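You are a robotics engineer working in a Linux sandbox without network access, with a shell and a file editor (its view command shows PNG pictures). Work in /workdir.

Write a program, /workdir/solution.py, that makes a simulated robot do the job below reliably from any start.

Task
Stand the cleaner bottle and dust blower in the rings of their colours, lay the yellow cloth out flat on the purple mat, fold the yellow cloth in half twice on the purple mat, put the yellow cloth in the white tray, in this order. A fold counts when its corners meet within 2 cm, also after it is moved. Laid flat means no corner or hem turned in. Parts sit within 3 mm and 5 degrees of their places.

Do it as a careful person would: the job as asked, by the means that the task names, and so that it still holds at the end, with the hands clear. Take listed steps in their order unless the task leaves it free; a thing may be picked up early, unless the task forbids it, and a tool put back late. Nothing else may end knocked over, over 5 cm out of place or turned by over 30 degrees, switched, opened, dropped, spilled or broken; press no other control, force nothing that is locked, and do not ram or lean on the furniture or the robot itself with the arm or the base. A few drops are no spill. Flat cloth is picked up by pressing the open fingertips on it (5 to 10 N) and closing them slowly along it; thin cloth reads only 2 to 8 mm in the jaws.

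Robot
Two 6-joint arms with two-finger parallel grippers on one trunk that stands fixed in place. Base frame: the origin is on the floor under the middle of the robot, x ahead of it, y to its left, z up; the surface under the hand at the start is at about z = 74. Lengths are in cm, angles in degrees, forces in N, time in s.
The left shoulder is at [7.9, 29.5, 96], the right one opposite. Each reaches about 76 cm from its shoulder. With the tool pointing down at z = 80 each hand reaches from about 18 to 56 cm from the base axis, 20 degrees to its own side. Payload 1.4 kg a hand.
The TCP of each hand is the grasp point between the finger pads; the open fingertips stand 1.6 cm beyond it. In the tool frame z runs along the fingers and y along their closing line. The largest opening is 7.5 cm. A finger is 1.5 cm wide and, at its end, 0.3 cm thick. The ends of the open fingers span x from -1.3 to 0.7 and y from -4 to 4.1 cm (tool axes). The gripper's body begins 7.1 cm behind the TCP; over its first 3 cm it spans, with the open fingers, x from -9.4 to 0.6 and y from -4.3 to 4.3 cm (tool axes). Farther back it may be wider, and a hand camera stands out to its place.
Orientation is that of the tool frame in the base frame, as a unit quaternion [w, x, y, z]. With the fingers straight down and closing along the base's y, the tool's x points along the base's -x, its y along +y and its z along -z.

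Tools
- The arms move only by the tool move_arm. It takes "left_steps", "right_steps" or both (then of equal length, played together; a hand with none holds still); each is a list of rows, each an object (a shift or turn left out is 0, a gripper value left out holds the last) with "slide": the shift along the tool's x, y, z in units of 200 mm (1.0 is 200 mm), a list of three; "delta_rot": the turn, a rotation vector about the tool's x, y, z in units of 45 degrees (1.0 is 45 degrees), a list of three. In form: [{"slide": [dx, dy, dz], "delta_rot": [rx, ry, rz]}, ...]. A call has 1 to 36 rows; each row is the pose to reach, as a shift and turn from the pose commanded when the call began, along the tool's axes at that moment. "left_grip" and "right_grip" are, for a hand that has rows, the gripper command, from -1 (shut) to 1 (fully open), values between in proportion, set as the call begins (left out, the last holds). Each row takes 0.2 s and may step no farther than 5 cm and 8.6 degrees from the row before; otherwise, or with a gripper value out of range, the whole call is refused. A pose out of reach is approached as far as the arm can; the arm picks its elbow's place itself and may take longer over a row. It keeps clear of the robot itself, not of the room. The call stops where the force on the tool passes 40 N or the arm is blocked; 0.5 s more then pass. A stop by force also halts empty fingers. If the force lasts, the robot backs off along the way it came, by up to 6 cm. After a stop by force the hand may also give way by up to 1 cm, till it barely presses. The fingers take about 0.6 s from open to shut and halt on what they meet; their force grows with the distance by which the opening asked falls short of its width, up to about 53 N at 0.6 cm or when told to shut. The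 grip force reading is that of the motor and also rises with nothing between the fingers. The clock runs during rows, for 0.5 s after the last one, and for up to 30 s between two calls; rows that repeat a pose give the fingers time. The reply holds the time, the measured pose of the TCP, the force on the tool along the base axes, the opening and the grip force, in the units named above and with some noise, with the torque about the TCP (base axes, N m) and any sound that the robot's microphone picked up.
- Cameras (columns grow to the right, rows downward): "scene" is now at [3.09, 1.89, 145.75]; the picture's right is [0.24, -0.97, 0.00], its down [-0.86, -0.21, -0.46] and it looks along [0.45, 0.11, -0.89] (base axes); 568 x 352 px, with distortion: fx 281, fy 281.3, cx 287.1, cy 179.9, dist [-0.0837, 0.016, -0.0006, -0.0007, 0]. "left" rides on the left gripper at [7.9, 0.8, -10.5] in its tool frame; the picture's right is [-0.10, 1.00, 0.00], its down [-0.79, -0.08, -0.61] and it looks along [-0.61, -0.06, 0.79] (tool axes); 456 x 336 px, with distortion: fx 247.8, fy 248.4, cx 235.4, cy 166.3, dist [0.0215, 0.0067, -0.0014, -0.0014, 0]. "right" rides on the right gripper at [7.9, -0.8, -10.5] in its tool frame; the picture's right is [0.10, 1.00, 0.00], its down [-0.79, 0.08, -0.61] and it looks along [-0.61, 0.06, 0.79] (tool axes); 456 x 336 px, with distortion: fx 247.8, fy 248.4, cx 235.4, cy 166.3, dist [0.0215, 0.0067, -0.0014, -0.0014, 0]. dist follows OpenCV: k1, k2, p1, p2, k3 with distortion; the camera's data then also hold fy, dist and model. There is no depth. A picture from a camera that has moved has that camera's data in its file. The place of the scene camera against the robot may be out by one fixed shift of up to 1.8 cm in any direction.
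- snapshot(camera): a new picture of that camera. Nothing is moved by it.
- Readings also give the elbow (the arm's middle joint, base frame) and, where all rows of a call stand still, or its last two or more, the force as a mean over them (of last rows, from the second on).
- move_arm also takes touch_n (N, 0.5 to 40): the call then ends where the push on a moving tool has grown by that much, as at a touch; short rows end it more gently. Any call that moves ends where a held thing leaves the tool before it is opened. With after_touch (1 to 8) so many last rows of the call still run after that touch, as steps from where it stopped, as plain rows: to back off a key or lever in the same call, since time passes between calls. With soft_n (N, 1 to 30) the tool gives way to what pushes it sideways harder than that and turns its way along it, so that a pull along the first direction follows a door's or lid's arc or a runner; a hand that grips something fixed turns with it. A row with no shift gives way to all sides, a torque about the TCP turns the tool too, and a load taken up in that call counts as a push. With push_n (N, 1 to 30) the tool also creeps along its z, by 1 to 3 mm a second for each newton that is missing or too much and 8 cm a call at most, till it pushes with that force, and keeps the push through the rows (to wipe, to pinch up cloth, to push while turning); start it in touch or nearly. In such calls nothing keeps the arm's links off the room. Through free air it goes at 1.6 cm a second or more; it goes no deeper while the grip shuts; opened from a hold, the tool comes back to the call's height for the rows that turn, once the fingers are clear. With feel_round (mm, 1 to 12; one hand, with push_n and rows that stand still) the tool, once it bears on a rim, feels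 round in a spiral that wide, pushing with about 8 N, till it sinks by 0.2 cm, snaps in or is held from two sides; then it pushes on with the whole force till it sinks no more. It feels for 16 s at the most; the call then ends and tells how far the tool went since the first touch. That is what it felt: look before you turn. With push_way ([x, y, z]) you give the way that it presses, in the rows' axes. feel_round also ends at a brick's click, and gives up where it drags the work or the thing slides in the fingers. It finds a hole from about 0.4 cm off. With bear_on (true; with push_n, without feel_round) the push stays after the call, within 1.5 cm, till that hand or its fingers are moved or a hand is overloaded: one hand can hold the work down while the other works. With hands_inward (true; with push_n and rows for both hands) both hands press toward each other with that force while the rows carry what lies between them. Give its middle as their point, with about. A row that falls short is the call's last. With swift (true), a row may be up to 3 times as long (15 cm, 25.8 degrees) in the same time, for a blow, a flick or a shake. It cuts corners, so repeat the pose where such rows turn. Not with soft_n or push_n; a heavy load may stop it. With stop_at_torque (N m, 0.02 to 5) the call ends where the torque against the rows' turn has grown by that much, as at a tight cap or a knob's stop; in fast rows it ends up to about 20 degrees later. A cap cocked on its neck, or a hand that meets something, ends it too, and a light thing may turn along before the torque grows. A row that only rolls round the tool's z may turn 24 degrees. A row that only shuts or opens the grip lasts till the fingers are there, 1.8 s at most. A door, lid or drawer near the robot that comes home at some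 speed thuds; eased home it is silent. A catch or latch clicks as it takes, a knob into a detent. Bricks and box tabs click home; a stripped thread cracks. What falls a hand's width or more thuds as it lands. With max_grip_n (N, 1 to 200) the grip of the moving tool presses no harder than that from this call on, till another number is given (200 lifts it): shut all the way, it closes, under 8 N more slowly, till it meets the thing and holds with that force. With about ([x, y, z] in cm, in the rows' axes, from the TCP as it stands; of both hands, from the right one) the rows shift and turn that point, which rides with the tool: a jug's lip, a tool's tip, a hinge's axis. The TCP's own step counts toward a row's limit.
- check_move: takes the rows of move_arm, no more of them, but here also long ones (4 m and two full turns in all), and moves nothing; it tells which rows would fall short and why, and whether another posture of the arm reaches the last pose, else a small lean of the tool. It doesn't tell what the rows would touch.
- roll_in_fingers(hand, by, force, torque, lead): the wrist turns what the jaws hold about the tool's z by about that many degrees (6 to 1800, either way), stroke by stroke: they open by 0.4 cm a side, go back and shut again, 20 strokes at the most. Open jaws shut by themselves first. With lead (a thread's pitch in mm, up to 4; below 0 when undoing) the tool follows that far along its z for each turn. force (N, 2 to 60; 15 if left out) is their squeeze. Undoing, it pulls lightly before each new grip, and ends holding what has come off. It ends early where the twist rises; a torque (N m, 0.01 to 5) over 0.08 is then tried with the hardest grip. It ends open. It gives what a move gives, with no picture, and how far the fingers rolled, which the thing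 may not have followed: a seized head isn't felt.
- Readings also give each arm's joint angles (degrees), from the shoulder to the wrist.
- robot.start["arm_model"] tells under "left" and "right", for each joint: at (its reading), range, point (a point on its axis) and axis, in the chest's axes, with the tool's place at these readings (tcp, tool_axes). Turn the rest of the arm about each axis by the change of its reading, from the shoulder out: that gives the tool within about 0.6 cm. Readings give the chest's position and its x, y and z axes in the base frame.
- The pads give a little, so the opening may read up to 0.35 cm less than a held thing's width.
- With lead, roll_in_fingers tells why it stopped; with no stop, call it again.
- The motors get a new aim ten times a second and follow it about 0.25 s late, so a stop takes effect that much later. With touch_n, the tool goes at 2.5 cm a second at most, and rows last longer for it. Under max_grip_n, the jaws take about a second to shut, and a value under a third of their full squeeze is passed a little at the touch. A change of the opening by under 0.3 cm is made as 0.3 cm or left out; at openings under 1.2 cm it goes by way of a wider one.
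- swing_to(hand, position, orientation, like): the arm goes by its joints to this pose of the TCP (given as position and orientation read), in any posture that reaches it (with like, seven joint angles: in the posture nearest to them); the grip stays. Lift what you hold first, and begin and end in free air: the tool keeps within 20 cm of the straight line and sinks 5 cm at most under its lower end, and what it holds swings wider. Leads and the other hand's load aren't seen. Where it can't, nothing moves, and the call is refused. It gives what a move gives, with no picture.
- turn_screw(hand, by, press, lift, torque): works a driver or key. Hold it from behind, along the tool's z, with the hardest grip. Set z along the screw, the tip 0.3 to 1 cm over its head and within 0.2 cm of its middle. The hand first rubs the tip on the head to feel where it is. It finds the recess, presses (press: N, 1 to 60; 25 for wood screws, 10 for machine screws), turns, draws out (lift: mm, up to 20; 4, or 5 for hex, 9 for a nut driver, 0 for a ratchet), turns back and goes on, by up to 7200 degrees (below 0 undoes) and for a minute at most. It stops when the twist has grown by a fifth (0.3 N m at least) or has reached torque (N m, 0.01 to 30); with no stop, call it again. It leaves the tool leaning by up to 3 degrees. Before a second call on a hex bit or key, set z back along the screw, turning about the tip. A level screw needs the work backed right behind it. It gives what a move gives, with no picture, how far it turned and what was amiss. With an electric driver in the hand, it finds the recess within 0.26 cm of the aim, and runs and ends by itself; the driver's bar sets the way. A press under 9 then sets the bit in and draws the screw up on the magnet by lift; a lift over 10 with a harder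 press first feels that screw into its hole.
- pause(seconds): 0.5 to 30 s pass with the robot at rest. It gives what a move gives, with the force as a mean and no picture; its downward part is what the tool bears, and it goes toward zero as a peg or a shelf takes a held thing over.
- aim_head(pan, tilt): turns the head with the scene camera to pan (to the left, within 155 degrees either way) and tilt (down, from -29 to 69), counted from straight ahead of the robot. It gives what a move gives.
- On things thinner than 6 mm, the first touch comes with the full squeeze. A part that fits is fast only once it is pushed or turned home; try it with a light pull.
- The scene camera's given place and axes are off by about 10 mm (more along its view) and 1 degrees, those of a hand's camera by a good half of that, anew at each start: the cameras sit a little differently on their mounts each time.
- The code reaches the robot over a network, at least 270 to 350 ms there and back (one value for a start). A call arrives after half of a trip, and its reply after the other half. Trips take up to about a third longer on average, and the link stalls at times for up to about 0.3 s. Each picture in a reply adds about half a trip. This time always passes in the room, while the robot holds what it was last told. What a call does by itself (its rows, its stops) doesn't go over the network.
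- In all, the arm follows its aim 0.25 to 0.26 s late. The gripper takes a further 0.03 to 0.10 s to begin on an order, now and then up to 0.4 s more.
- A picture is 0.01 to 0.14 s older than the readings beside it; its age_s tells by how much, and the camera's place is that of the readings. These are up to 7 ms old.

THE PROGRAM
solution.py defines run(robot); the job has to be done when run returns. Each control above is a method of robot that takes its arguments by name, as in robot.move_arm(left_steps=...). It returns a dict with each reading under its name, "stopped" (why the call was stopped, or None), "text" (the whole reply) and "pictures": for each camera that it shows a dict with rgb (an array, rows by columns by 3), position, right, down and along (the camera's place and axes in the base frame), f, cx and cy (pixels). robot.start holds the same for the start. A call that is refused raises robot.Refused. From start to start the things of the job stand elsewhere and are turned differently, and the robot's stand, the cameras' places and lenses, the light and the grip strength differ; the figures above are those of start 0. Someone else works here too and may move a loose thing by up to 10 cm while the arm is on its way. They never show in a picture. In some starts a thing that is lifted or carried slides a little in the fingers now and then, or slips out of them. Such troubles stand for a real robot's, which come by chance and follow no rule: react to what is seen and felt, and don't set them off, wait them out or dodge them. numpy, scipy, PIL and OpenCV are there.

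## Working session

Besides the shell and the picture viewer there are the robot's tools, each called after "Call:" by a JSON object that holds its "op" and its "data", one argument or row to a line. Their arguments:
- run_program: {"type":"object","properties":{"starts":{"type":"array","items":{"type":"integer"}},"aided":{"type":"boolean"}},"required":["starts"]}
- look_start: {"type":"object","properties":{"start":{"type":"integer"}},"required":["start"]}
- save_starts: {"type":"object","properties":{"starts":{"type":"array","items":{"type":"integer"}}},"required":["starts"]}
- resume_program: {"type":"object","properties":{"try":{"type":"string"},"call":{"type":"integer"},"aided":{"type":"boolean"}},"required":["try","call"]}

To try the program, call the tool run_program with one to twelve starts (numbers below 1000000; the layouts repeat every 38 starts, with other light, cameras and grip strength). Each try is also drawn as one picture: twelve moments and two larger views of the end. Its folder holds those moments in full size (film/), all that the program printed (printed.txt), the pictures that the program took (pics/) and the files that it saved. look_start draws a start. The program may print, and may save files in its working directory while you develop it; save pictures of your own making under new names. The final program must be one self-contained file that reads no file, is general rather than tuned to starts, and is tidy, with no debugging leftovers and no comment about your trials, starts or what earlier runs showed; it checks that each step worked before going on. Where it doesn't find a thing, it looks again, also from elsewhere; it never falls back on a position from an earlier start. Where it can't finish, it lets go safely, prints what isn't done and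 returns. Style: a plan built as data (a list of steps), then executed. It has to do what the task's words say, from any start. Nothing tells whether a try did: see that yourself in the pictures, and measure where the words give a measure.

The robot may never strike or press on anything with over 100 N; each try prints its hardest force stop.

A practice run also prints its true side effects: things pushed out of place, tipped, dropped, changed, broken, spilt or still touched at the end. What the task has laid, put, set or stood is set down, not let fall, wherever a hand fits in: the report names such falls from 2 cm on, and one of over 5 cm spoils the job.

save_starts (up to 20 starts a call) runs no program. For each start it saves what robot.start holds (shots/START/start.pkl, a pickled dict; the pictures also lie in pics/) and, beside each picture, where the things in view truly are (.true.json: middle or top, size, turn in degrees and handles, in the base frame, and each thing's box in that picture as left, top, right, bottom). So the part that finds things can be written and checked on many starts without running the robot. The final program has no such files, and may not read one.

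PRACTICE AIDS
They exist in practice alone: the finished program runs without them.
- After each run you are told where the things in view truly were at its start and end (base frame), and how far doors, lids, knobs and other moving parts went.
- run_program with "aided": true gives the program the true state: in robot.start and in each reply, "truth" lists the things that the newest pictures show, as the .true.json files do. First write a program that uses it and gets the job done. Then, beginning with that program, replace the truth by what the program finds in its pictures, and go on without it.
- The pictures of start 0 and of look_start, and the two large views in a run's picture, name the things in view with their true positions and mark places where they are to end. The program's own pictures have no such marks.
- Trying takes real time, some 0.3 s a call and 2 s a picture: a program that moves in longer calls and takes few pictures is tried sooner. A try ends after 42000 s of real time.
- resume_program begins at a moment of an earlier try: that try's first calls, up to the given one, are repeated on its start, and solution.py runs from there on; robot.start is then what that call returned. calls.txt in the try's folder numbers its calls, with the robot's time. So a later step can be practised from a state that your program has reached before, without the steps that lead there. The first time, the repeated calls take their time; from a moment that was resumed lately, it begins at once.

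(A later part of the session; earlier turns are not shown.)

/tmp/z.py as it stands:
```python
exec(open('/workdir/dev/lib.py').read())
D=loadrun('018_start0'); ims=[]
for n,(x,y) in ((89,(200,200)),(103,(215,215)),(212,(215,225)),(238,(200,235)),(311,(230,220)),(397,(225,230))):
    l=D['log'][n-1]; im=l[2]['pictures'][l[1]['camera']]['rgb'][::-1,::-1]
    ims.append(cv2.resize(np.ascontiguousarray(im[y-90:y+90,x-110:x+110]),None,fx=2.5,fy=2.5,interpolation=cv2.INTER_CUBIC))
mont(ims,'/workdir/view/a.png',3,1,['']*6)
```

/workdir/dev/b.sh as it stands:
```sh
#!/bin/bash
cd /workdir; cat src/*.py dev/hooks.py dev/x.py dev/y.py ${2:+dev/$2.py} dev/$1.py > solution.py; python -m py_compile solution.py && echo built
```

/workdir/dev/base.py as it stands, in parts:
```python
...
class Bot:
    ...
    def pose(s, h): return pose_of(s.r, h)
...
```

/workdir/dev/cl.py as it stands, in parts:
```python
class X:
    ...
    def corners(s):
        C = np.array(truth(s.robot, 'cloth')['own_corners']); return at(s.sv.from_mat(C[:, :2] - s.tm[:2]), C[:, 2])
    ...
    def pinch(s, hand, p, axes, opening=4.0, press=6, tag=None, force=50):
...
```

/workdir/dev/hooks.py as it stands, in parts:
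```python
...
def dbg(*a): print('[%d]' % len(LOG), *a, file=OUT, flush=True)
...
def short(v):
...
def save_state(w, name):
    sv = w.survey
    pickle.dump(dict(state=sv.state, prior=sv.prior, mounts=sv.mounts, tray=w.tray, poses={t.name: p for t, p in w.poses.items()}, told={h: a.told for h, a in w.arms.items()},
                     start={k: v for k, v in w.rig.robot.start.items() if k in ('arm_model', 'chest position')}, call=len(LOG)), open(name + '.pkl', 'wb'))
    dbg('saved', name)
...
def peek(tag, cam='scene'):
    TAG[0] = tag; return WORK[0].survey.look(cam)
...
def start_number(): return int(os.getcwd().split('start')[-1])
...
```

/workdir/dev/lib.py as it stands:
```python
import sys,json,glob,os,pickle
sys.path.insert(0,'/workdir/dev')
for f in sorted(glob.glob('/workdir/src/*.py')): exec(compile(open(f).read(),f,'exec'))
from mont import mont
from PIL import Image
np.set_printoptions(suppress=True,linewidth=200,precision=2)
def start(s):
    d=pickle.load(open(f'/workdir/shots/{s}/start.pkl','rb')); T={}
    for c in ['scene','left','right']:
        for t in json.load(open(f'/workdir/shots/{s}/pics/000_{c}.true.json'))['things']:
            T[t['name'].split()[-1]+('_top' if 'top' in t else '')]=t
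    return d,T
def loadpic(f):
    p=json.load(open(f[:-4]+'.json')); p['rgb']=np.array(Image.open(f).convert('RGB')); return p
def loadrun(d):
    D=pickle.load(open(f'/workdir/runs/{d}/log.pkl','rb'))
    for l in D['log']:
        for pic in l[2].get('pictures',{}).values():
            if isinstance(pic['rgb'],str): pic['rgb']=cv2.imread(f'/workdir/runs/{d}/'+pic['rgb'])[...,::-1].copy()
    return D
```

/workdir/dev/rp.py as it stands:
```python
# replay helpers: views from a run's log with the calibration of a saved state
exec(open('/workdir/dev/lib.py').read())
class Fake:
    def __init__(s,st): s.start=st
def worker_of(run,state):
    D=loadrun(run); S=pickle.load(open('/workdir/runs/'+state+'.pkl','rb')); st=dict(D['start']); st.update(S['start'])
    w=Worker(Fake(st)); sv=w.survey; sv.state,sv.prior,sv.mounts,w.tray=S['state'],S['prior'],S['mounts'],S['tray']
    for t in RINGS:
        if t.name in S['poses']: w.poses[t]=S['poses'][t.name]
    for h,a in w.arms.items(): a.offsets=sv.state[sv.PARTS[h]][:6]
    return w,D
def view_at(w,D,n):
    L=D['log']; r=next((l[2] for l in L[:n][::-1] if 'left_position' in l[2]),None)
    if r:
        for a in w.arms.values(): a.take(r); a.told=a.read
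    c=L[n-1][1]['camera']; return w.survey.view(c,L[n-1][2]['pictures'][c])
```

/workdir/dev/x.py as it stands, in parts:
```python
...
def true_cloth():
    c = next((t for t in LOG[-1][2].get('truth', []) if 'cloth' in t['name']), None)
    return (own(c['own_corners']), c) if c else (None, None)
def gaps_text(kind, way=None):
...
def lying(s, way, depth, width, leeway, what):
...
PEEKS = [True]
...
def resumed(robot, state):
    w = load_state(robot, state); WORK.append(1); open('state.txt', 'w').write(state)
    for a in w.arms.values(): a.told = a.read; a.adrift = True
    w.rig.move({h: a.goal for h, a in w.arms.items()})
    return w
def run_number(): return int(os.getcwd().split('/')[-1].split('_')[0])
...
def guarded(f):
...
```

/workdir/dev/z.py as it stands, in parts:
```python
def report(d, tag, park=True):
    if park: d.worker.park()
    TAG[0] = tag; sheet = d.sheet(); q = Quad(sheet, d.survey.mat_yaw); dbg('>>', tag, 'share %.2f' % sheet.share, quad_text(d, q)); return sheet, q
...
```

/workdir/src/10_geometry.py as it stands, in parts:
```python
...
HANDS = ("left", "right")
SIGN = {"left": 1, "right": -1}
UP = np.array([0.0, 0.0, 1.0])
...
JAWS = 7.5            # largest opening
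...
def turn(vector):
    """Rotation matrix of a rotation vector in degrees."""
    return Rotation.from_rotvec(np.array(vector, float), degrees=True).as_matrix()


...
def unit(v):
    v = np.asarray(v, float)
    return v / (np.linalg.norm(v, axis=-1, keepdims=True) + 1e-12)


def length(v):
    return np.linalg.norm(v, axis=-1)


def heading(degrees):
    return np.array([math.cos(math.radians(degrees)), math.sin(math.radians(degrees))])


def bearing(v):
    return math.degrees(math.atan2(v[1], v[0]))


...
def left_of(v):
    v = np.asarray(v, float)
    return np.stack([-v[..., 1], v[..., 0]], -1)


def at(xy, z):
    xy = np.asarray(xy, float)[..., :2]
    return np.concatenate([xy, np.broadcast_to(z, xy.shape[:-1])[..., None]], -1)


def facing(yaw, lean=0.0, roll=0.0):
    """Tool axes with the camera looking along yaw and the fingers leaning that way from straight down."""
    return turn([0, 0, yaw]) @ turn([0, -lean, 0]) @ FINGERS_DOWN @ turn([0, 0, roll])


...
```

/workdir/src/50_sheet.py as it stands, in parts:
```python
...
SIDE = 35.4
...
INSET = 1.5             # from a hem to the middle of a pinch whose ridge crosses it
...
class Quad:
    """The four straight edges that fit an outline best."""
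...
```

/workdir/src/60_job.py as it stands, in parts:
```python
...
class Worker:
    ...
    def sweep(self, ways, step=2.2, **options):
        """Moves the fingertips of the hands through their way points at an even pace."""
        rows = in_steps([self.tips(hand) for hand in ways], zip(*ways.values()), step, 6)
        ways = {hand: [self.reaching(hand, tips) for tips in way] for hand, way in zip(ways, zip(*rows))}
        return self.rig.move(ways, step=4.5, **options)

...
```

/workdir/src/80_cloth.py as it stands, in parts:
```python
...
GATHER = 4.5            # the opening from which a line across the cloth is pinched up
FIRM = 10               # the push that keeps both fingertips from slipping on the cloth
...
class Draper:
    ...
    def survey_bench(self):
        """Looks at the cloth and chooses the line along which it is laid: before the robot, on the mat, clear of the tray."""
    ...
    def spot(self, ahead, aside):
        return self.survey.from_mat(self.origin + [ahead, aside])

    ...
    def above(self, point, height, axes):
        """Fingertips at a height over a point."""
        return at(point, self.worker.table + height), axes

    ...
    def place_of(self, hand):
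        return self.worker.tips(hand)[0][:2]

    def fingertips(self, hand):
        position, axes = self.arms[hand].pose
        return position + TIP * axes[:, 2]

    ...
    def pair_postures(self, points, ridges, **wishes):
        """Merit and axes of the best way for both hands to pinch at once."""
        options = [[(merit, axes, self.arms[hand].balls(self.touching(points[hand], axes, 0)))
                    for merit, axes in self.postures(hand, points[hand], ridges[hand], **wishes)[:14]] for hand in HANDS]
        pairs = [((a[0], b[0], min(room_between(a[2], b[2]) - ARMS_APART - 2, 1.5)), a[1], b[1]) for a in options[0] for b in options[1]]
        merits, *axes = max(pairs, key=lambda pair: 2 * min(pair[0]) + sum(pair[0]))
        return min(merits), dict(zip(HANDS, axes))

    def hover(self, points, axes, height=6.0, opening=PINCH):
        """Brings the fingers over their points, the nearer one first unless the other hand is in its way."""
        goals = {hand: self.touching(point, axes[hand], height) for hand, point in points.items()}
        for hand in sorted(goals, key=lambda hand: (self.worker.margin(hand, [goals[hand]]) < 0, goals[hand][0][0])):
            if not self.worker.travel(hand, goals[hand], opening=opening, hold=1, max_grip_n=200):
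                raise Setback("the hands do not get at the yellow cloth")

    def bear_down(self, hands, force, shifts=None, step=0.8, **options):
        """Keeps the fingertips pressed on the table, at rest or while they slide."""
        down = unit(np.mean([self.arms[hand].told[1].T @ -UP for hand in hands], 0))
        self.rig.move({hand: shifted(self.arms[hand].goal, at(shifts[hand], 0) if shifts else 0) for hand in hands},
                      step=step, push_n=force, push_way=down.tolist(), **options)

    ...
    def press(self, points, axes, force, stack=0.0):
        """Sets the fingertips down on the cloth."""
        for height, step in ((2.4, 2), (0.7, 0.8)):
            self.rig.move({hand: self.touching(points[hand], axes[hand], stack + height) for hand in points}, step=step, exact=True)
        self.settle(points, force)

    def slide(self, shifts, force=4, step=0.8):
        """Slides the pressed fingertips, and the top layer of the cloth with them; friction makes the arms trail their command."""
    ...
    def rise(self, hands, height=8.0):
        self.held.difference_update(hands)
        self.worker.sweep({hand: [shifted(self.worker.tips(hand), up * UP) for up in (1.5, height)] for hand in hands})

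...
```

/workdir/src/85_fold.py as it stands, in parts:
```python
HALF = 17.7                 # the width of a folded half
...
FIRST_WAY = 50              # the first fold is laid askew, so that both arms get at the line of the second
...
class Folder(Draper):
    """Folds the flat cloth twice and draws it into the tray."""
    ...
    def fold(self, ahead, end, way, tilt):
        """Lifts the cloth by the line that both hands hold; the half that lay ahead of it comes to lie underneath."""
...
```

View /workdir/view/a.png

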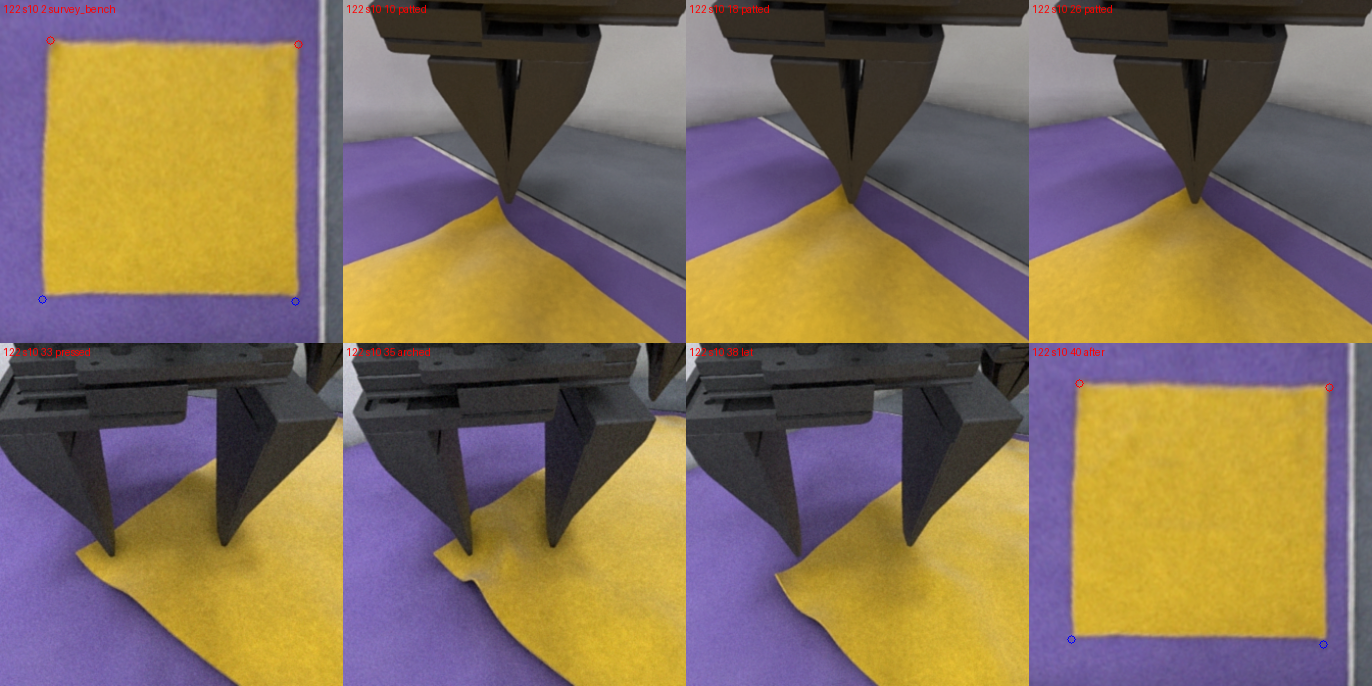

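```bash
cd /workdir && cat >> dev/z.py <<'E'
def tips_now(tag, cam):
    peek(tag, cam); C = true_cloth()[0]; dbg('   ', tag, ' '.join('(%.1f %.1f %.1f)' % tuple(p) for p in C) if C is not None else ''); return C
def hands_text(d): return ' '.join('%s %s gap %.2f' % (h, (d.fingertips(h) - UP * d.worker.table).round(2), d.arms[h].gap) for h in HANDS)
E
cat > dev/e92.py <<'E'
PEEKS.clear()
def go(robot):
    w = resumed(robot, '120_start%d/stood' % start_number()); d = Folder(w); quad = d.lying(0, SIDE, SIDE, 1.6, "flat")
    points = {"left": quad.corners[2:].mean(0) - INSET * quad.left, "right": quad.corners[:2].mean(0) + INSET * quad.left}
    axes = {hand: facing(bearing(-sign * quad.left), 8) for hand, sign in SIGN.items()}
    d.hover(points, axes, 4, GATHER); dbg(short(points)); d.press(points, axes, FIRM); dbg(hands_text(d))
    for h in HANDS: tips_now('pressed', h)
    d.bear_down(points, FIRM, hold=7, opening=0); d.held.update(points); dbg(hands_text(d))
    for h in HANDS: tips_now('shut', h)
    w.sweep({hand: [d.above(d.place_of(hand), 1.8, axes[hand])] for hand in points}, step=1); dbg(hands_text(d))
    for h in HANDS: tips_now('lifted', h)
    way = heading(d.survey.mat_yaw + FIRST_WAY)
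    middle = d.spot(max(41.5, d.near + 20), min(d.robot_line + 4, d.tray_side - 20))
    d.fold(quad.ahead, middle + (HALF / 2 - 1.2) * way, way, 0)
    q = d.lying(FIRST_WAY, HALF + 0.5, SIDE + 0.5, 3.5, "folded"); dbg(gaps_text(1))
    for h, k, yaw in (('right', 0, 45), ('left', 3, -45), ('right', 1, 70), ('left', 2, -110)):
        d.hover({h: q.corners[k]}, {h: facing(bearing(q.ahead) + yaw, 25)}, 5, JAWS); peek('corner%d' % k, h)
run = guarded(go)
E
bash dev/b.sh e92 z
```

```text
built
```

Call:
{"op": "resume_program", "data": {
  "try": "120_start10",
  "call": 177,
  "aided": true
}}

```text
start 10: the program ran to its end; ended at 442 s after 29 calls; force stops 0; side effects: none; picture: runs/123_start10/film.png
truly, at the start (base frame, cm): blue screen cleaner bottle middle [44.1, 12.5, 81.2], turned 177.0 degrees; red dust blower middle [30.5, 4.4, 80.4], turned -28.0 degrees; yellow cloth middle [37.2, -32.0, 75.9], its own corners [[34.8, -26.1, 74.1], [27.2, -32.1, 74.5], [42.1, -36.5, 74.1], [40.3, -25.6, 74.1]], 25% lying open; purple mat top [49.6, 3.6, 74.0], turned -90.0 degrees; white tray top [31.8, 41.9, 74.4], turned -90.0 degrees; white tray middle [35.6, 41.9, 75.8], turned -90.0 degrees; red-taped hard disk middle [32.6, 69.8, 79.6], turned -90.0 degrees; disk holder middle [32.6, 69.8, 75.6], turned -90.0 degrees
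truly, at the end (base frame, cm): blue screen cleaner bottle middle [48.1, 47.0, 81.6], turned -131.0 degrees; red dust blower middle [47.9, 37.0, 80.8], turned 37.0 degrees; yellow cloth middle [42.6, 4.8, 74.2], its own corners [[50.3, -12.9, 74.1], [24.7, 11.9, 74.1], [23.3, 9.5, 74.1], [50.4, -13.6, 74.1]], 51% lying open; purple mat top [49.6, 3.6, 74.0], turned -90.0 degrees; white tray top [31.8, 41.9, 74.4], turned -90.0 degrees; white tray middle [35.6, 41.9, 75.8], turned -90.0 degrees
```

```bash
cd /workdir; cut -c1-200 runs/123_start10/dbg.txt; python dev/tv.py x1.1 c4 mark 123_start10
```

```text
[2]   <flat> t=384 open 0.98 top 1.9 (59.8 -17.0 1.9) (59.8 16.9 1.6) (24.8 17.5 0.1) (25.3 -17.9 0.1) sides [33.9 35.  35.4 34.6]
[2]    lying flat ang [ 94.  95. 103. 104.] tipsides [34.8 34.1 35.  35. ] sides [35.  34.7 35.2 35.9] ragged 0.6 blunt [0.1 0.1 0.5 0.7] mid [43.4 -0.3] yaw -0
[4] {left: [43.34 16.28], right: [ 43.44 -16.02]}
[8] left [43.24 16.2  -0.57] gap 4.51 right [ 43.52 -15.94  -0.25] gap 4.46
[9]     pressed (59.8 -17.0 1.9) (59.8 16.9 1.6) (24.8 17.5 0.1) (25.3 -17.9 0.1)
[10]     pressed (59.8 -17.0 1.9) (59.8 16.9 1.6) (24.8 17.5 0.1) (25.3 -17.9 0.1)
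[11] left [43.53 16.37 -0.58] gap 0.24 right [ 43.26 -16.08  -0.26] gap 0.19
[12]     shut (58.5 -17.7 1.3) (58.0 17.1 1.6) (27.8 18.4 0.1) (26.5 -17.3 0.1)
[13]     shut (58.5 -17.7 1.3) (58.0 17.1 1.6) (27.8 18.4 0.1) (26.5 -17.3 0.1)
[14] left [43.3  16.2   0.94] gap 0.22 right [ 43.36 -16.     1.16] gap 0.19
[15]     lifted (58.4 -17.4 1.4) (57.4 17.3 1.6) (27.7 18.4 0.1) (26.5 -17.2 0.1)
[16]     lifted (58.4 -17.4 1.4) (57.4 17.3 1.6) (27.7 18.4 0.1) (26.5 -17.2 0.1)
[23]   <folded> t=429 open 0.51 top 1.5 (49.1 -12.7 0.1) (23.2 11.8 0.1) (21.8 9.4 0.1) (49.2 -13.4 0.1) sides [35.6  2.8 35.6  0.7]
[23]    lying folded ang [111.  95. 104. 111.] tipsides [17.  35.  18.2 35.1] sides [17.8 35.3 18.2 36.3] ragged 0.7 blunt [0.8 0.1 0.2 0.9] mid [41.7  4.3] yaw 49
[23] max 2.78  L 2.78 (2.7 0.5 0.0) R 0.71 (0.5 0.5 0.0)
[28]    REACH right hand row 4 (row 4: the arm can't take that pose from this posture; short by 1.4 cm and 3.0 degrees)
[28]   !! SETBACK the hands do not get at the yellow cloth hover<go<run<<module>
[28] TROUBLE the hands do not get at the yellow cloth
[29]   <trouble> t=441 open 0.51 top 1.5 (49.1 -12.7 0.1) (23.2 11.8 0.1) (21.8 9.4 0.1) (49.2 -13.4 0.1) sides [35.6  2.8 35.6  0.7]
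[29] == END t=441
```

View /workdir/view/a.png

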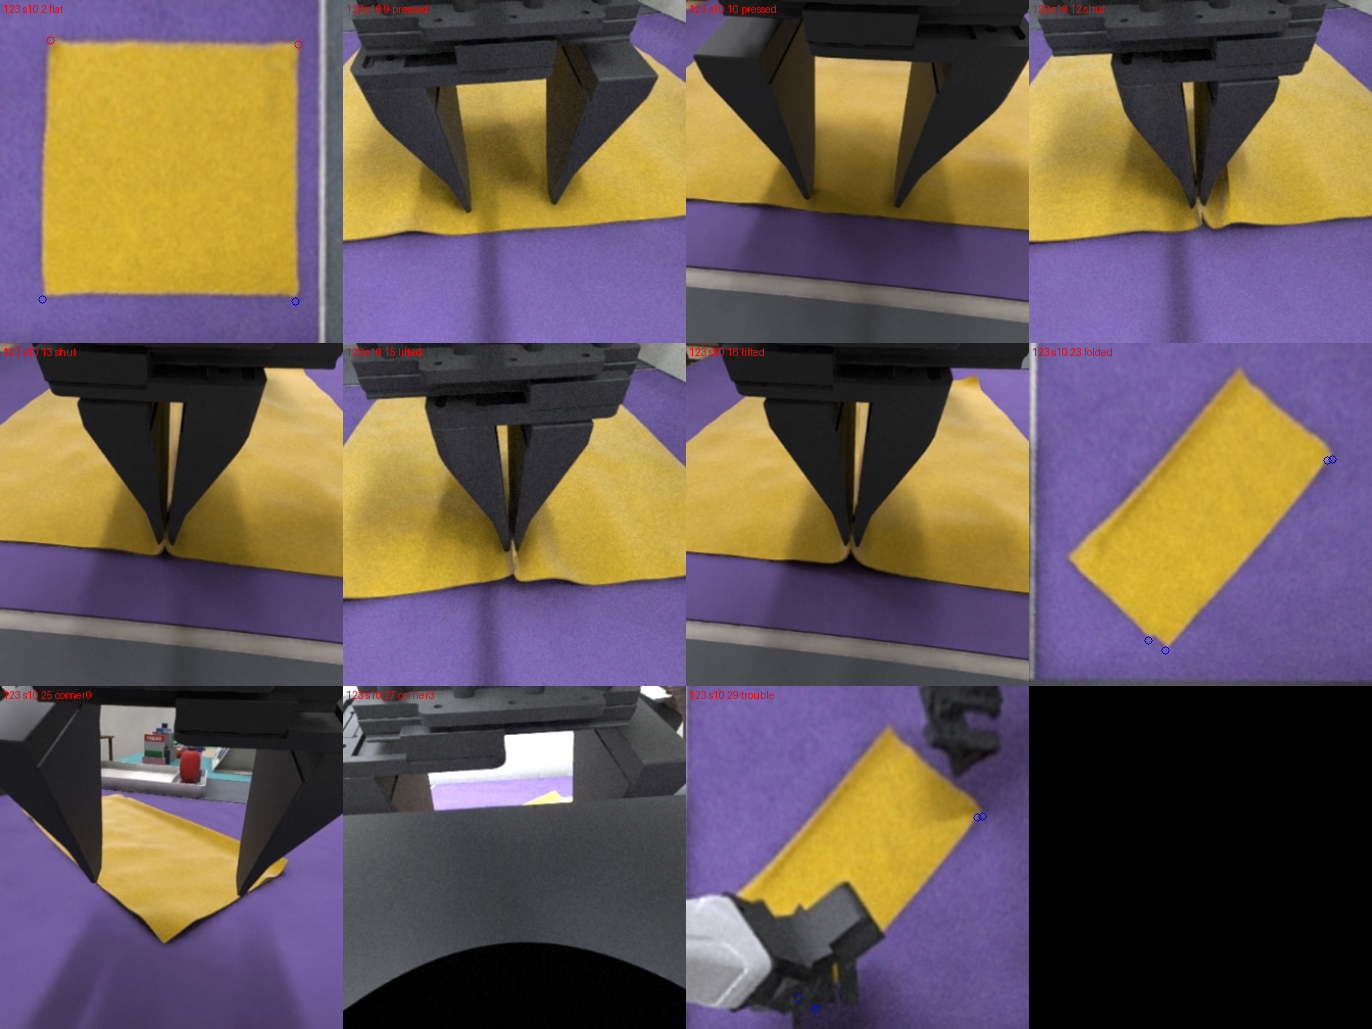

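```bash
cd /workdir && ls runs/120_start4/pics | wc -l; ls runs/120_start4/pics | head -5; grep -n "snapshot" runs/120_start4/calls.txt | sed -n '1,3p;60,75p' | cut -c1-120; cat dev/rp.py dev/mont.py; cat runs/120_start4/pics/$(ls runs/120_start4/pics | grep json | tail -1)
```

```text
0
3:3 4.7 s snapshot
5:5 8.0 s snapshot
7:7 10.8 s snapshot
261:261 606.4 s snapshot
263:263 611.0 s snapshot
264:264 611.5 s snapshot
266:266 616.3 s snapshot
273:273 630.5 s snapshot
279:279 644.0 s snapshot
286:286 664.5 s snapshot
287:287 665.1 s snapshot
297:297 700.7 s snapshot
302:302 712.0 s snapshot
312:312 746.5 s snapshot
327:327 788.7 s snapshot
342:342 833.9 s snapshot
347:347 842.7 s snapshot
363:363 889.2 s snapshot
382:382 925.0 s snapshot
# replay helpers: views from a run's log with the calibration of a saved state
exec(open('/workdir/dev/lib.py').read())
class Fake:
    def __init__(s,st): s.start=st
def worker_of(run,state):
    D=loadrun(run); S=pickle.load(open('/workdir/runs/'+state+'.pkl','rb')); st=dict(D['start']); st.update(S['start'])
    w=Worker(Fake(st)); sv=w.survey; sv.state,sv.prior,sv.mounts,w.tray=S['state'],S['prior'],S['mounts'],S['tray']
    for t in RINGS:
        if t.name in S['poses']: w.poses[t]=S['poses'][t.name]
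    for h,a in w.arms.items(): a.offsets=sv.state[sv.PARTS[h]][:6]
    return w,D
def view_at(w,D,n):
    L=D['log']; r=next((l[2] for l in L[:n][::-1] if 'left_position' in l[2]),None)
    if r:
        for a in w.arms.values(): a.take(r); a.told=a.read
    c=L[n-1][1]['camera']; return w.survey.view(c,L[n-1][2]['pictures'][c])
import sys
from PIL import Image, ImageDraw
def mont(files,out,cols=3,scale=1.0,labels=None):
    ims=[Image.open(f).convert('RGB') if isinstance(f,str) else Image.fromarray(f) for f in files]
    if scale!=1: ims=[i.resize((int(i.width*scale),int(i.height*scale)),Image.LANCZOS) for i in ims]
    w=max(i.width for i in ims);h=max(i.height for i in ims)
    rows=(len(ims)+cols-1)//cols
    M=Image.new('RGB',(w*cols,h*rows))
    for k,i in enumerate(ims):
        M.paste(i,((k%cols)*w,(k//cols)*h))
        lab=labels[k] if labels else (files[k][-28:] if isinstance(files[k],str) else str(k))
        ImageDraw.Draw(M).text(((k%cols)*w+3,(k//cols)*h+3),lab,fill=(255,0,0))
    M.save(out)
if __name__=='__main__':
    mont(sys.argv[4:],sys.argv[1],int(sys.argv[2]),float(sys.argv[3]))ls: cannot access 'runs/120_start4/pics': No such file or directory
ls: cannot access 'runs/120_start4/pics': No such file or directory
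ls: cannot access 'runs/120_start4/pics': No such file or directory
cat: runs/120_start4/pics/: No such file or directory
```

```bash
cd /workdir && cat >> dev/z.py <<'E'
IDX = {}
def name_corners(d):
    C = true_cloth()[0]; m = C[:, :2].mean(0)
    for k, p in enumerate(C): IDX['TB'[int(p[0] > m[0])] + 'RL'[int(p[1] > m[1])]] = k
    dbg('corners', IDX)
def layers(tag):
    C = true_cloth()[0]; P = {n: C[k, :2] for n, k in IDX.items()}; left = unit(P['BL'] - P['BR']); A = np.c_[-left_of(left), left]
    dbg('>> %s L %s R %s lens T %.1f B %.1f z %s' % (tag, (P['TL'] - P['BL']) @ A, (P['TR'] - P['BR']) @ A, length(P['TL'] - P['TR']), length(P['BL'] - P['BR']), C[[IDX[n] for n in ('TL', 'BL', 'TR', 'BR')], 2]))
    return P, A
def side_views(d, q):
    for h, ks, yaw, tag in (('right', [0, 3], 0, 'hem'), ('right', [0, 0, 1], 55, 'rside'), ('left', [3, 3, 2], -100, 'lside')):
        try: d.hover({h: q.corners[ks].mean(0)}, {h: facing(bearing(q.ahead) + yaw, 25)}, 5, JAWS); peek(tag, h)
        except Setback: pass
def first_fold(d, bias, gather=GATHER, inset=INSET, looks=False):
    quad = d.lying(0, SIDE, SIDE, 1.6, "flat"); name_corners(d); w = d.worker
    points = {"left": quad.corners[2:].mean(0) - inset * quad.left - bias * quad.ahead, "right": quad.corners[:2].mean(0) + inset * quad.left - bias * quad.ahead}
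    axes = {hand: facing(bearing(-sign * quad.left), 8) for hand, sign in SIGN.items()}
    d.hover(points, axes, 4, gather); d.pinch(points, axes, (FIRM, FIRM)); dbg(hands_text(d))
    for h in HANDS * looks: tips_now('lifted', h)
    way = heading(d.survey.mat_yaw + FIRST_WAY)
    middle = d.spot(max(41.5, d.near + 20), min(d.robot_line + 4, d.tray_side - 20))
    d.fold(quad.ahead, middle + (HALF / 2 - 1.2 + bias) * way, way, 0)
E
cat > dev/e93.py <<'E'
PEEKS.clear()
def go(robot):
    w = resumed(robot, '120_start%d/stood' % start_number()); d = Folder(w)
    first_fold(d, 1.75, looks=True)
    for i in range(3):
        TAG[0] = 'strip'; q = Quad(d.survey_bench(), d.survey.mat_yaw + FIRST_WAY); P, A = layers('strip')
        if i < 2: side_views(d, q)
        if i == 2: break
        points = {h: P['T' + h[0].upper()] + A @ [3, -3 * s] for h, s in SIGN.items()}
        shifts = {h: P['B' + h[0].upper()] - P['T' + h[0].upper()] + A @ [0.5, 0] for h in HANDS}
        ends = {h: points[h] + shifts[h] for h in HANDS}
        merit, axes = d.pair_postures(ends, {hand: end - d.arms[hand].linkage.base for hand, end in ends.items()}, twists=(0, 25, -25, 50, -50)); dbg('merit', merit)
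        d.hover(points, axes, 4, 0); d.press(points, axes, 4, 0.3); d.slide(shifts); d.rise(HANDS, 6)
    save_state(w, 'strip')
run = guarded(go)
E
bash dev/b.sh e93 z
```

```text
built
```

Call:
{"op": "resume_program", "data": {
  "try": "120_start10",
  "call": 177,
  "aided": true
}}

```text
start 10: the program ran to its end; ended at 514 s after 63 calls; force stops 0; side effects: none; picture: runs/124_start10/film.png
truly, at the start (base frame, cm): blue screen cleaner bottle middle [44.1, 12.5, 81.2], turned 177.0 degrees; red dust blower middle [30.5, 4.4, 80.4], turned -28.0 degrees; yellow cloth middle [37.2, -32.0, 75.9], its own corners [[34.8, -26.1, 74.1], [27.2, -32.1, 74.5], [42.1, -36.5, 74.1], [40.3, -25.6, 74.1]], 25% lying open; purple mat top [49.6, 3.6, 74.0], turned -90.0 degrees; white tray top [31.8, 41.9, 74.4], turned -90.0 degrees; white tray middle [35.6, 41.9, 75.8], turned -90.0 degrees; red-taped hard disk middle [32.6, 69.8, 79.6], turned -90.0 degrees; disk holder middle [32.6, 69.8, 75.6], turned -90.0 degrees
truly, at the end (base frame, cm): blue screen cleaner bottle middle [48.1, 47.0, 81.6], turned -131.0 degrees; red dust blower middle [47.9, 37.0, 80.8], turned 37.0 degrees; yellow cloth middle [43.0, 4.6, 74.3], its own corners [[50.9, -13.9, 74.1], [24.1, 9.5, 74.1], [24.5, 10.2, 74.2], [51.5, -12.9, 74.7]], 51% lying open; purple mat top [49.6, 3.6, 74.0], turned -90.0 degrees; white tray top [31.8, 41.9, 74.4], turned -90.0 degrees; white tray middle [35.6, 41.9, 75.8], turned -90.0 degrees; red-taped hard disk middle [32.6, 69.8, 79.6], turned -90.0 degrees; disk holder middle [32.6, 69.8, 75.6], turned -90.0 degrees
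```

Call:
{"op": "resume_program", "data": {
  "try": "120_start4",
  "call": 212,
  "aided": true
}}

```text
start 4: the program ran to its end; ended at 625 s after 62 calls; force stops 0; side effects: none; picture: runs/125_start4/film.png
truly, at the start (base frame, cm): blue screen cleaner bottle middle [49.1, 24.4, 81.2], turned 36.0 degrees; red dust blower middle [50.1, 7.2, 80.4], turned 51.0 degrees; yellow cloth middle [43.5, -26.6, 75.7], its own corners [[40.3, -21.2, 74.1], [33.9, -28.8, 74.3], [50.4, -29.6, 74.1], [47.3, -19.0, 74.1]], 27% lying open; purple mat top [54.6, 8.6, 74.0], turned -90.0 degrees; white tray top [36.8, 46.9, 74.4], turned -90.0 degrees; white tray middle [40.6, 46.9, 75.8], turned -90.0 degrees; red-taped hard disk middle [37.6, 74.8, 79.6], turned -90.0 degrees; disk holder middle [37.6, 74.8, 75.6], turned -90.0 degrees
truly, at the end (base frame, cm): blue screen cleaner bottle middle [53.0, 51.9, 81.6], turned 69.0 degrees; red dust blower middle [53.0, 42.1, 80.8], turned 93.0 degrees; yellow cloth middle [42.4, 4.6, 74.3], its own corners [[49.6, -13.9, 74.5], [50.7, -12.9, 75.2], [24.2, 10.4, 74.5], [23.4, 9.3, 74.1]], 51% lying open; purple mat top [54.6, 8.6, 74.0], turned -90.0 degrees; white tray top [36.8, 46.9, 74.4], turned -90.0 degrees; white tray middle [40.6, 46.9, 75.8], turned -90.0 degrees; disk holder middle [37.6, 74.8, 75.6], turned -90.0 degrees
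```

```bash
cd /workdir; for r in 124_start10 125_start4; do grep -v "<strip" runs/$r/dbg.txt | cut -c1-170; done; python dev/tv.py x.85 c6 mark 124_start10 125_start4 lifted strip hem rside lside
```

```text
[2]   <flat> t=384 open 0.98 top 1.9 (59.8 -17.0 1.9) (59.8 16.9 1.6) (24.8 17.5 0.1) (25.3 -17.9 0.1) sides [33.9 35.  35.4 34.6]
[2]    lying flat ang [ 94.  95. 103. 104.] tipsides [34.8 34.1 35.  35. ] sides [35.  34.7 35.2 35.9] ragged 0.6 blunt [0.1 0.1 0.5 0.7] mid [43.4 -0.3] yaw -0
[2] corners {'BR': 0, 'BL': 1, 'TL': 2, 'TR': 3}
[10]    pinched left [41.8 15.9] yaw -90 lean 8 gap 0.22 right [ 41.5 -16.4] yaw 90 lean 8 gap 0.19
[10] left [41.55 16.14  1.17] gap 0.22 right [ 41.7  -15.96   1.19] gap 0.19
[11]     lifted (58.3 -17.6 1.5) (58.2 17.1 1.6) (27.0 18.2 0.1) (26.6 -17.4 0.1)
[12]     lifted (58.3 -17.6 1.5) (58.2 17.1 1.6) (27.0 18.2 0.1) (26.6 -17.4 0.1)
[19] >> strip L [2.02 0.42] R [1.89 0.57] lens T 35.5 B 35.7 z [0.2 0.1 0.6 0.1]
[25] merit 1.42
[33]    slide left [28. 12.] by [-0.7 -1.4] right [51. -7.] by [-0.5 -1.4]
[41] >> strip L [1.28 0.04] R [1.5  0.09] lens T 35.6 B 35.6 z [0.3 0.1 0.7 0.1]
[47] merit 1.34
[54]    slide left [28. 11.] by [-0.5 -0.6] right [50. -8.] by [-0.6 -0.8]
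[63] >> strip L [0.79 0.16] R [1.15 0.21] lens T 35.5 B 35.6 z [0.2 0.1 0.7 0.1]
[63] saved strip
[63] == END t=514
[2]   <flat> t=494 open 0.98 top 1.4 (60.7 -14.2 1.0) (25.6 -14.5 0.9) (25.2 20.8 0.3) (60.5 20.9 0.1) sides [35.1 35.3 35.3 35.1]
[2]    lying flat ang [ 97.  99. 106. 103.] tipsides [34.8 34.4 34.5 35.3] sides [35.4 35.1 34.9 36. ] ragged 0.5 blunt [0.2 0.4 0.5 0.8] mid [43.1  0.3] yaw 2
[2] corners {'BR': 0, 'TR': 1, 'TL': 2, 'BL': 3}
[10]    pinched left [40.8 16.5] yaw -89 lean 8 gap 0.24 right [ 42.  -16.1] yaw 91 lean 8 gap 0.20
[10] left [41.43 19.72  1.24] gap 0.24 right [ 41.69 -12.83   1.09] gap 0.20
[11]     lifted (59.3 -14.4 0.9) (27.5 -14.6 0.9) (26.9 21.1 0.2) (58.8 21.3 0.1)
[12]     lifted (59.3 -14.4 0.9) (27.5 -14.6 0.9) (26.9 21.1 0.2) (58.8 21.3 0.1)
[19] >> strip L [2.28 0.5 ] R [2.92 0.55] lens T 34.8 B 34.9 z [0.3 0.1 1.1 0.3]
[25] merit 1.42
[32]    slide left [28.  9.] by [-0.9 -1.6] right [ 50. -11.] by [-1.3 -2.1]
[40] >> strip L [ 1.63 -0.02] R [ 1.61 -0.3 ] lens T 35.4 B 35.1 z [0.4 0.1 1.3 0.5]
[46] merit 1.34
[52]    slide left [27.  7.] by [-0.8 -0.8] right [ 49. -13.] by [-1.  -0.6]
[62] >> strip L [1.35 0.13] R [ 1.48 -0.16] lens T 35.3 B 35.0 z [0.5 0.1 1.2 0.5]
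[62] saved strip
[62] == END t=625
```

View /workdir/view/a.png

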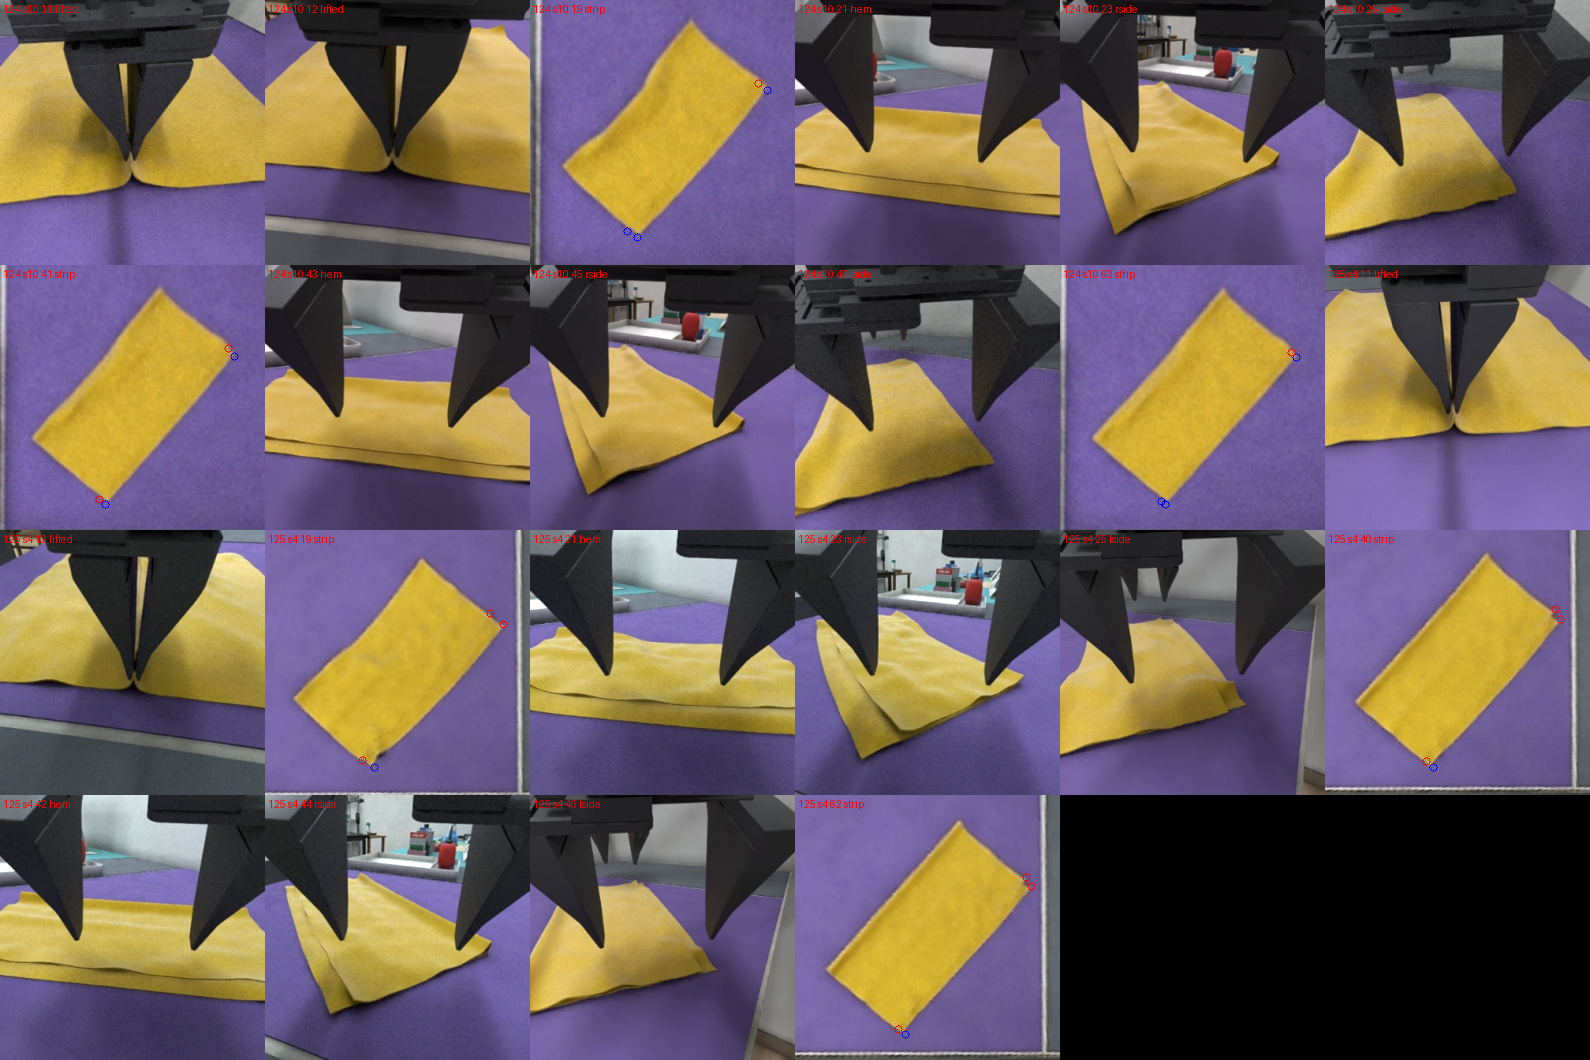

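```bash
cd /workdir && cat > dev/e94.py <<'E'
PEEKS.clear()
def go(robot):
    w = resumed(robot, '120_start%d/stood' % start_number()); d = Folder(w); quad = d.lying(0, SIDE, SIDE, 1.6, "flat"); name_corners(d)
    for x, force, lean, roll, slow in ((11, 10, 8, 2, 0), (5.5, 20, 8, 2, 0), (0, 20, 8, 0, 0), (-5.5, 10, 8, 0, 1), (11, 20, 8, -2, 1), (5.5, 10, 8, -2, 0), (0, 5, 8, 0, 0)):
        points = {"left": quad.corners[2:].mean(0) - 2 * quad.left + x * quad.ahead, "right": quad.corners[:2].mean(0) + 2 * quad.left + x * quad.ahead}
        axes = {hand: turn(at(quad.left, 0) * roll) @ facing(bearing(-sign * quad.left), lean) for hand, sign in SIGN.items()}
        d.hover(points, axes, 3, GATHER); d.press(points, axes, force); peek('pressed', 'left'); C0 = true_cloth()[0]; F0 = {h: d.fingertips(h) for h in HANDS}
        rolls = {h: math.degrees(d.arms[h].pose[1][2, 1]) * s for h, s in SIGN.items()}
        if slow:
            for o in (3.5, 2.5, 1.5): d.bear_down(points, force, hold=1, opening=o)
        d.bear_down(points, force, hold=5, opening=0); peek('shut', 'left'); C1 = true_cloth()[0]; text = ''
        for h in HANDS:
            f = (d.fingertips(h) - F0[h])[0]; n, b = ((C1 - C0)[IDX[k + h[0].upper()], 0] for k in 'TB')
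            text += ' | %s roll %.1f hand %.2f near %.1f far %.1f v %.2f gap %.2f' % (h, rolls[h], f, n - f, f - b, (n + b) / 2 - f, d.arms[h].gap)
        dbg('>> x %.0f force %d roll %d slow %d' % (x, force, roll, slow), text)
        d.bear_down(points, force, hold=4, opening=6); d.rise(HANDS, 3)
    report(d, 'after')
run = guarded(go)
E
bash dev/b.sh e94 z
```

```text
built
```

Call:
{"op": "resume_program", "data": {
  "try": "120_start10",
  "call": 177,
  "aided": true
}}

```text
start 10: the program ran to its end; ended at 558 s after 88 calls; force stops 0; side effects: none; picture: runs/126_start10/film.png
truly, at the start (base frame, cm): blue screen cleaner bottle middle [44.1, 12.5, 81.2], turned 177.0 degrees; red dust blower middle [30.5, 4.4, 80.4], turned -28.0 degrees; yellow cloth middle [37.2, -32.0, 75.9], its own corners [[34.8, -26.1, 74.1], [27.2, -32.1, 74.5], [42.1, -36.5, 74.1], [40.3, -25.6, 74.1]], 25% lying open; purple mat top [49.6, 3.6, 74.0], turned -90.0 degrees; white tray top [31.8, 41.9, 74.4], turned -90.0 degrees; white tray middle [35.6, 41.9, 75.8], turned -90.0 degrees; red-taped hard disk middle [32.6, 69.8, 79.6], turned -90.0 degrees; disk holder middle [32.6, 69.8, 75.6], turned -90.0 degrees
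truly, at the end (base frame, cm): blue screen cleaner bottle middle [48.1, 47.0, 81.6], turned -131.0 degrees; red dust blower middle [47.9, 37.0, 80.8], turned 37.0 degrees; yellow cloth middle [46.7, -0.1, 74.5], its own corners [[58.0, -17.6, 75.6], [58.8, 16.6, 75.7], [33.8, 17.7, 74.1], [33.4, -17.3, 74.1]], 74% lying open; purple mat top [49.6, 3.6, 74.0], turned -90.0 degrees; white tray top [31.8, 41.9, 74.4], turned -90.0 degrees; white tray middle [35.6, 41.9, 75.8], turned -90.0 degrees; red-taped hard disk middle [32.6, 69.8, 79.6], turned -90.0 degrees; disk holder middle [32.6, 69.8, 75.6], turned -90.0 degrees
```

Call:
{"op": "resume_program", "data": {
  "try": "120_start4",
  "call": 212,
  "aided": true
}}

```text
start 4: the program ran to its end; ended at 655 s after 87 calls; force stops 0; side effects: none; picture: runs/127_start4/film.png
truly, at the start (base frame, cm): blue screen cleaner bottle middle [49.1, 24.4, 81.2], turned 36.0 degrees; red dust blower middle [50.1, 7.2, 80.4], turned 51.0 degrees; yellow cloth middle [43.5, -26.6, 75.7], its own corners [[40.3, -21.2, 74.1], [33.9, -28.8, 74.3], [50.4, -29.6, 74.1], [47.3, -19.0, 74.1]], 27% lying open; purple mat top [54.6, 8.6, 74.0], turned -90.0 degrees; white tray top [36.8, 46.9, 74.4], turned -90.0 degrees; white tray middle [40.6, 46.9, 75.8], turned -90.0 degrees; red-taped hard disk middle [37.6, 74.8, 79.6], turned -90.0 degrees; disk holder middle [37.6, 74.8, 75.6], turned -90.0 degrees
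truly, at the end (base frame, cm): blue screen cleaner bottle middle [53.0, 51.9, 81.6], turned 69.0 degrees; red dust blower middle [53.0, 42.1, 80.8], turned 93.0 degrees; yellow cloth middle [48.1, 4.6, 74.5], its own corners [[60.4, -14.3, 74.8], [32.9, -10.6, 74.9], [36.8, 23.2, 74.3], [60.7, 21.0, 74.6]], 73% lying open; purple mat top [54.6, 8.6, 74.0], turned -90.0 degrees; white tray top [36.8, 46.9, 74.4], turned -90.0 degrees; white tray middle [40.6, 46.9, 75.8], turned -90.0 degrees; disk holder middle [37.6, 74.8, 75.6], turned -90.0 degrees
```

```bash
cd /workdir; for r in 126_start10 127_start4; do grep -E ">> x|after|CRASH|Error|STOP" runs/$r/dbg.txt | cut -c1-190; done
```

```text
[11] >> x 11 force 10 roll 2 slow 0  | left roll -1.6 hand 0.84 near -0.5 far 1.1 v -0.84 gap 0.00 | right roll -1.9 hand 0.21 near 1.9 far 0.6 v 0.65 gap 0.22
[22] >> x 6 force 20 roll 2 slow 0  | left roll -1.4 hand 0.58 near 1.7 far 1.8 v -0.03 gap 0.22 | right roll -1.6 hand 0.28 near 0.5 far 0.4 v 0.07 gap 0.35
[33] >> x 0 force 20 roll 0 slow 0  | left roll 0.5 hand 0.04 near 3.3 far 1.7 v 0.80 gap 0.32 | right roll -0.4 hand -0.16 near 1.4 far 1.5 v -0.05 gap 0.49
[47] >> x -6 force 10 roll 0 slow 1  | left roll -0.5 hand 0.29 near 3.0 far 0.3 v 1.36 gap 0.24 | right roll -0.2 hand -0.11 near 2.2 far -0.1 v 1.16 gap 0.22
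[59]    STOPPED stopped in row 1 (left hand): the held thing left the tool; the commanded pose is now the measured one
[61] >> x 11 force 20 roll -2 slow 1  | left roll 1.7 hand -0.32 near 0.3 far 1.5 v -0.58 gap 0.24 | right roll 1.3 hand -0.97 near 1.0 far 2.9 v -0.99 gap 0.16
[72] >> x 6 force 10 roll -2 slow 0  | left roll 1.9 hand 0.14 near -0.1 far -0.3 v 0.06 gap 0.27 | right roll 2.7 hand -1.61 near 1.6 far -1.9 v 1.76 gap 0.00
[84] >> x 0 force 5 roll 0 slow 0  | left roll -0.2 hand 0.31 near -0.2 far 0.2 v -0.21 gap 0.30 | right roll 0.2 hand -0.32 near 1.9 far 0.3 v 0.83 gap 0.35
[88]   <after> t=557 open 0.74 top 2.9 (56.8 -17.3 1.6) (57.2 16.9 1.7) (32.2 17.7 0.1) (32.2 -17.3 0.1) sides [34.2 25.1 35.  24.6]
[88] >> after share 0.74 ang [100. 109. 102. 105.] tipsides [25.3 34.3 25.3 34.5] sides [26.8 35.2 26.  35.5] ragged 0.7 blunt [0.8 1.1 0.4 0.7] mid [45.6 -0.4] yaw -1
[11] >> x 11 force 10 roll 2 slow 0  | left roll -2.0 hand 0.60 near 2.5 far 2.2 v 0.16 gap 0.27 | right roll -1.9 hand 0.72 near 0.4 far 3.5 v -1.57 gap 0.17
[22] >> x 6 force 20 roll 2 slow 0  | left roll -2.1 hand 0.68 near 4.2 far 0.8 v 1.73 gap 0.27 | right roll -1.9 hand 0.61 near 1.4 far 3.0 v -0.81 gap 0.71
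[33] >> x 0 force 20 roll 0 slow 0  | left roll 0.0 hand -0.27 near 2.1 far -0.3 v 1.18 gap 0.27 | right roll 0.0 hand -0.17 near 0.7 far -0.4 v 0.52 gap 0.44
[45]    STOPPED stopped in row 2 (left hand): the held thing left the tool; the commanded pose is now the measured one
[47] >> x -6 force 10 roll 0 slow 1  | left roll 0.0 hand -0.38 near 0.8 far -0.4 v 0.57 gap 0.20 | right roll -0.1 hand 1.22 near 1.8 far 1.2 v 0.28 gap 0.17
[59]    STOPPED stopped in row 1 (right hand): the held thing left the tool; the commanded pose is now the measured one
[61] >> x 11 force 20 roll -2 slow 1  | left roll 1.5 hand -1.79 near 1.8 far 1.3 v 0.24 gap 0.24 | right roll 1.8 hand -0.59 near 0.6 far 1.5 v -0.46 gap 0.24
[72] >> x 6 force 10 roll -2 slow 0  | left roll 2.0 hand -0.60 near 0.6 far -0.8 v 0.70 gap 0.34 | right roll 2.0 hand -0.40 near 0.4 far 0.9 v -0.26 gap 0.24
[83] >> x 0 force 5 roll 0 slow 0  | left roll -0.3 hand 0.12 near 3.6 far 0.1 v 1.74 gap 0.27 | right roll -0.3 hand 0.08 near -0.5 far 0.4 v -0.43 gap 0.31
[87]   <after> t=654 open 0.73 top 2.9 (58.4 -15.4 0.8) (31.0 -11.2 0.9) (35.4 22.5 0.3) (59.3 19.9 0.6) sides [27.7 34.  24.  35.3]
[87] >> after share 0.73 ang [102. 100. 101. 104.] tipsides [27.2 34.8 23.1 34.2] sides [29.2 36.2 23.2 35. ] ragged 1.1 blunt [0.8 1.7 0.  0.5] mid [46.4  0.6] yaw -3
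```

```bash
cd /workdir && cat > dev/e95.py <<'E'
PEEKS.clear()
def go(robot):
    w = resumed(robot, '120_start%d/stood' % start_number()); d = Folder(w)
    bias = [-0.6, 0.6, 0][(run_number() - 128) // 2]; dbg('>> bias', bias)
    first_fold(d, bias, 3.3, 1.9, looks=True)
    TAG[0] = 'strip'; q = Quad(d.survey_bench(), d.survey.mat_yaw + FIRST_WAY); P, A = layers('strip')
run = guarded(go)
E
bash dev/b.sh e95 z
```

```text
built
```

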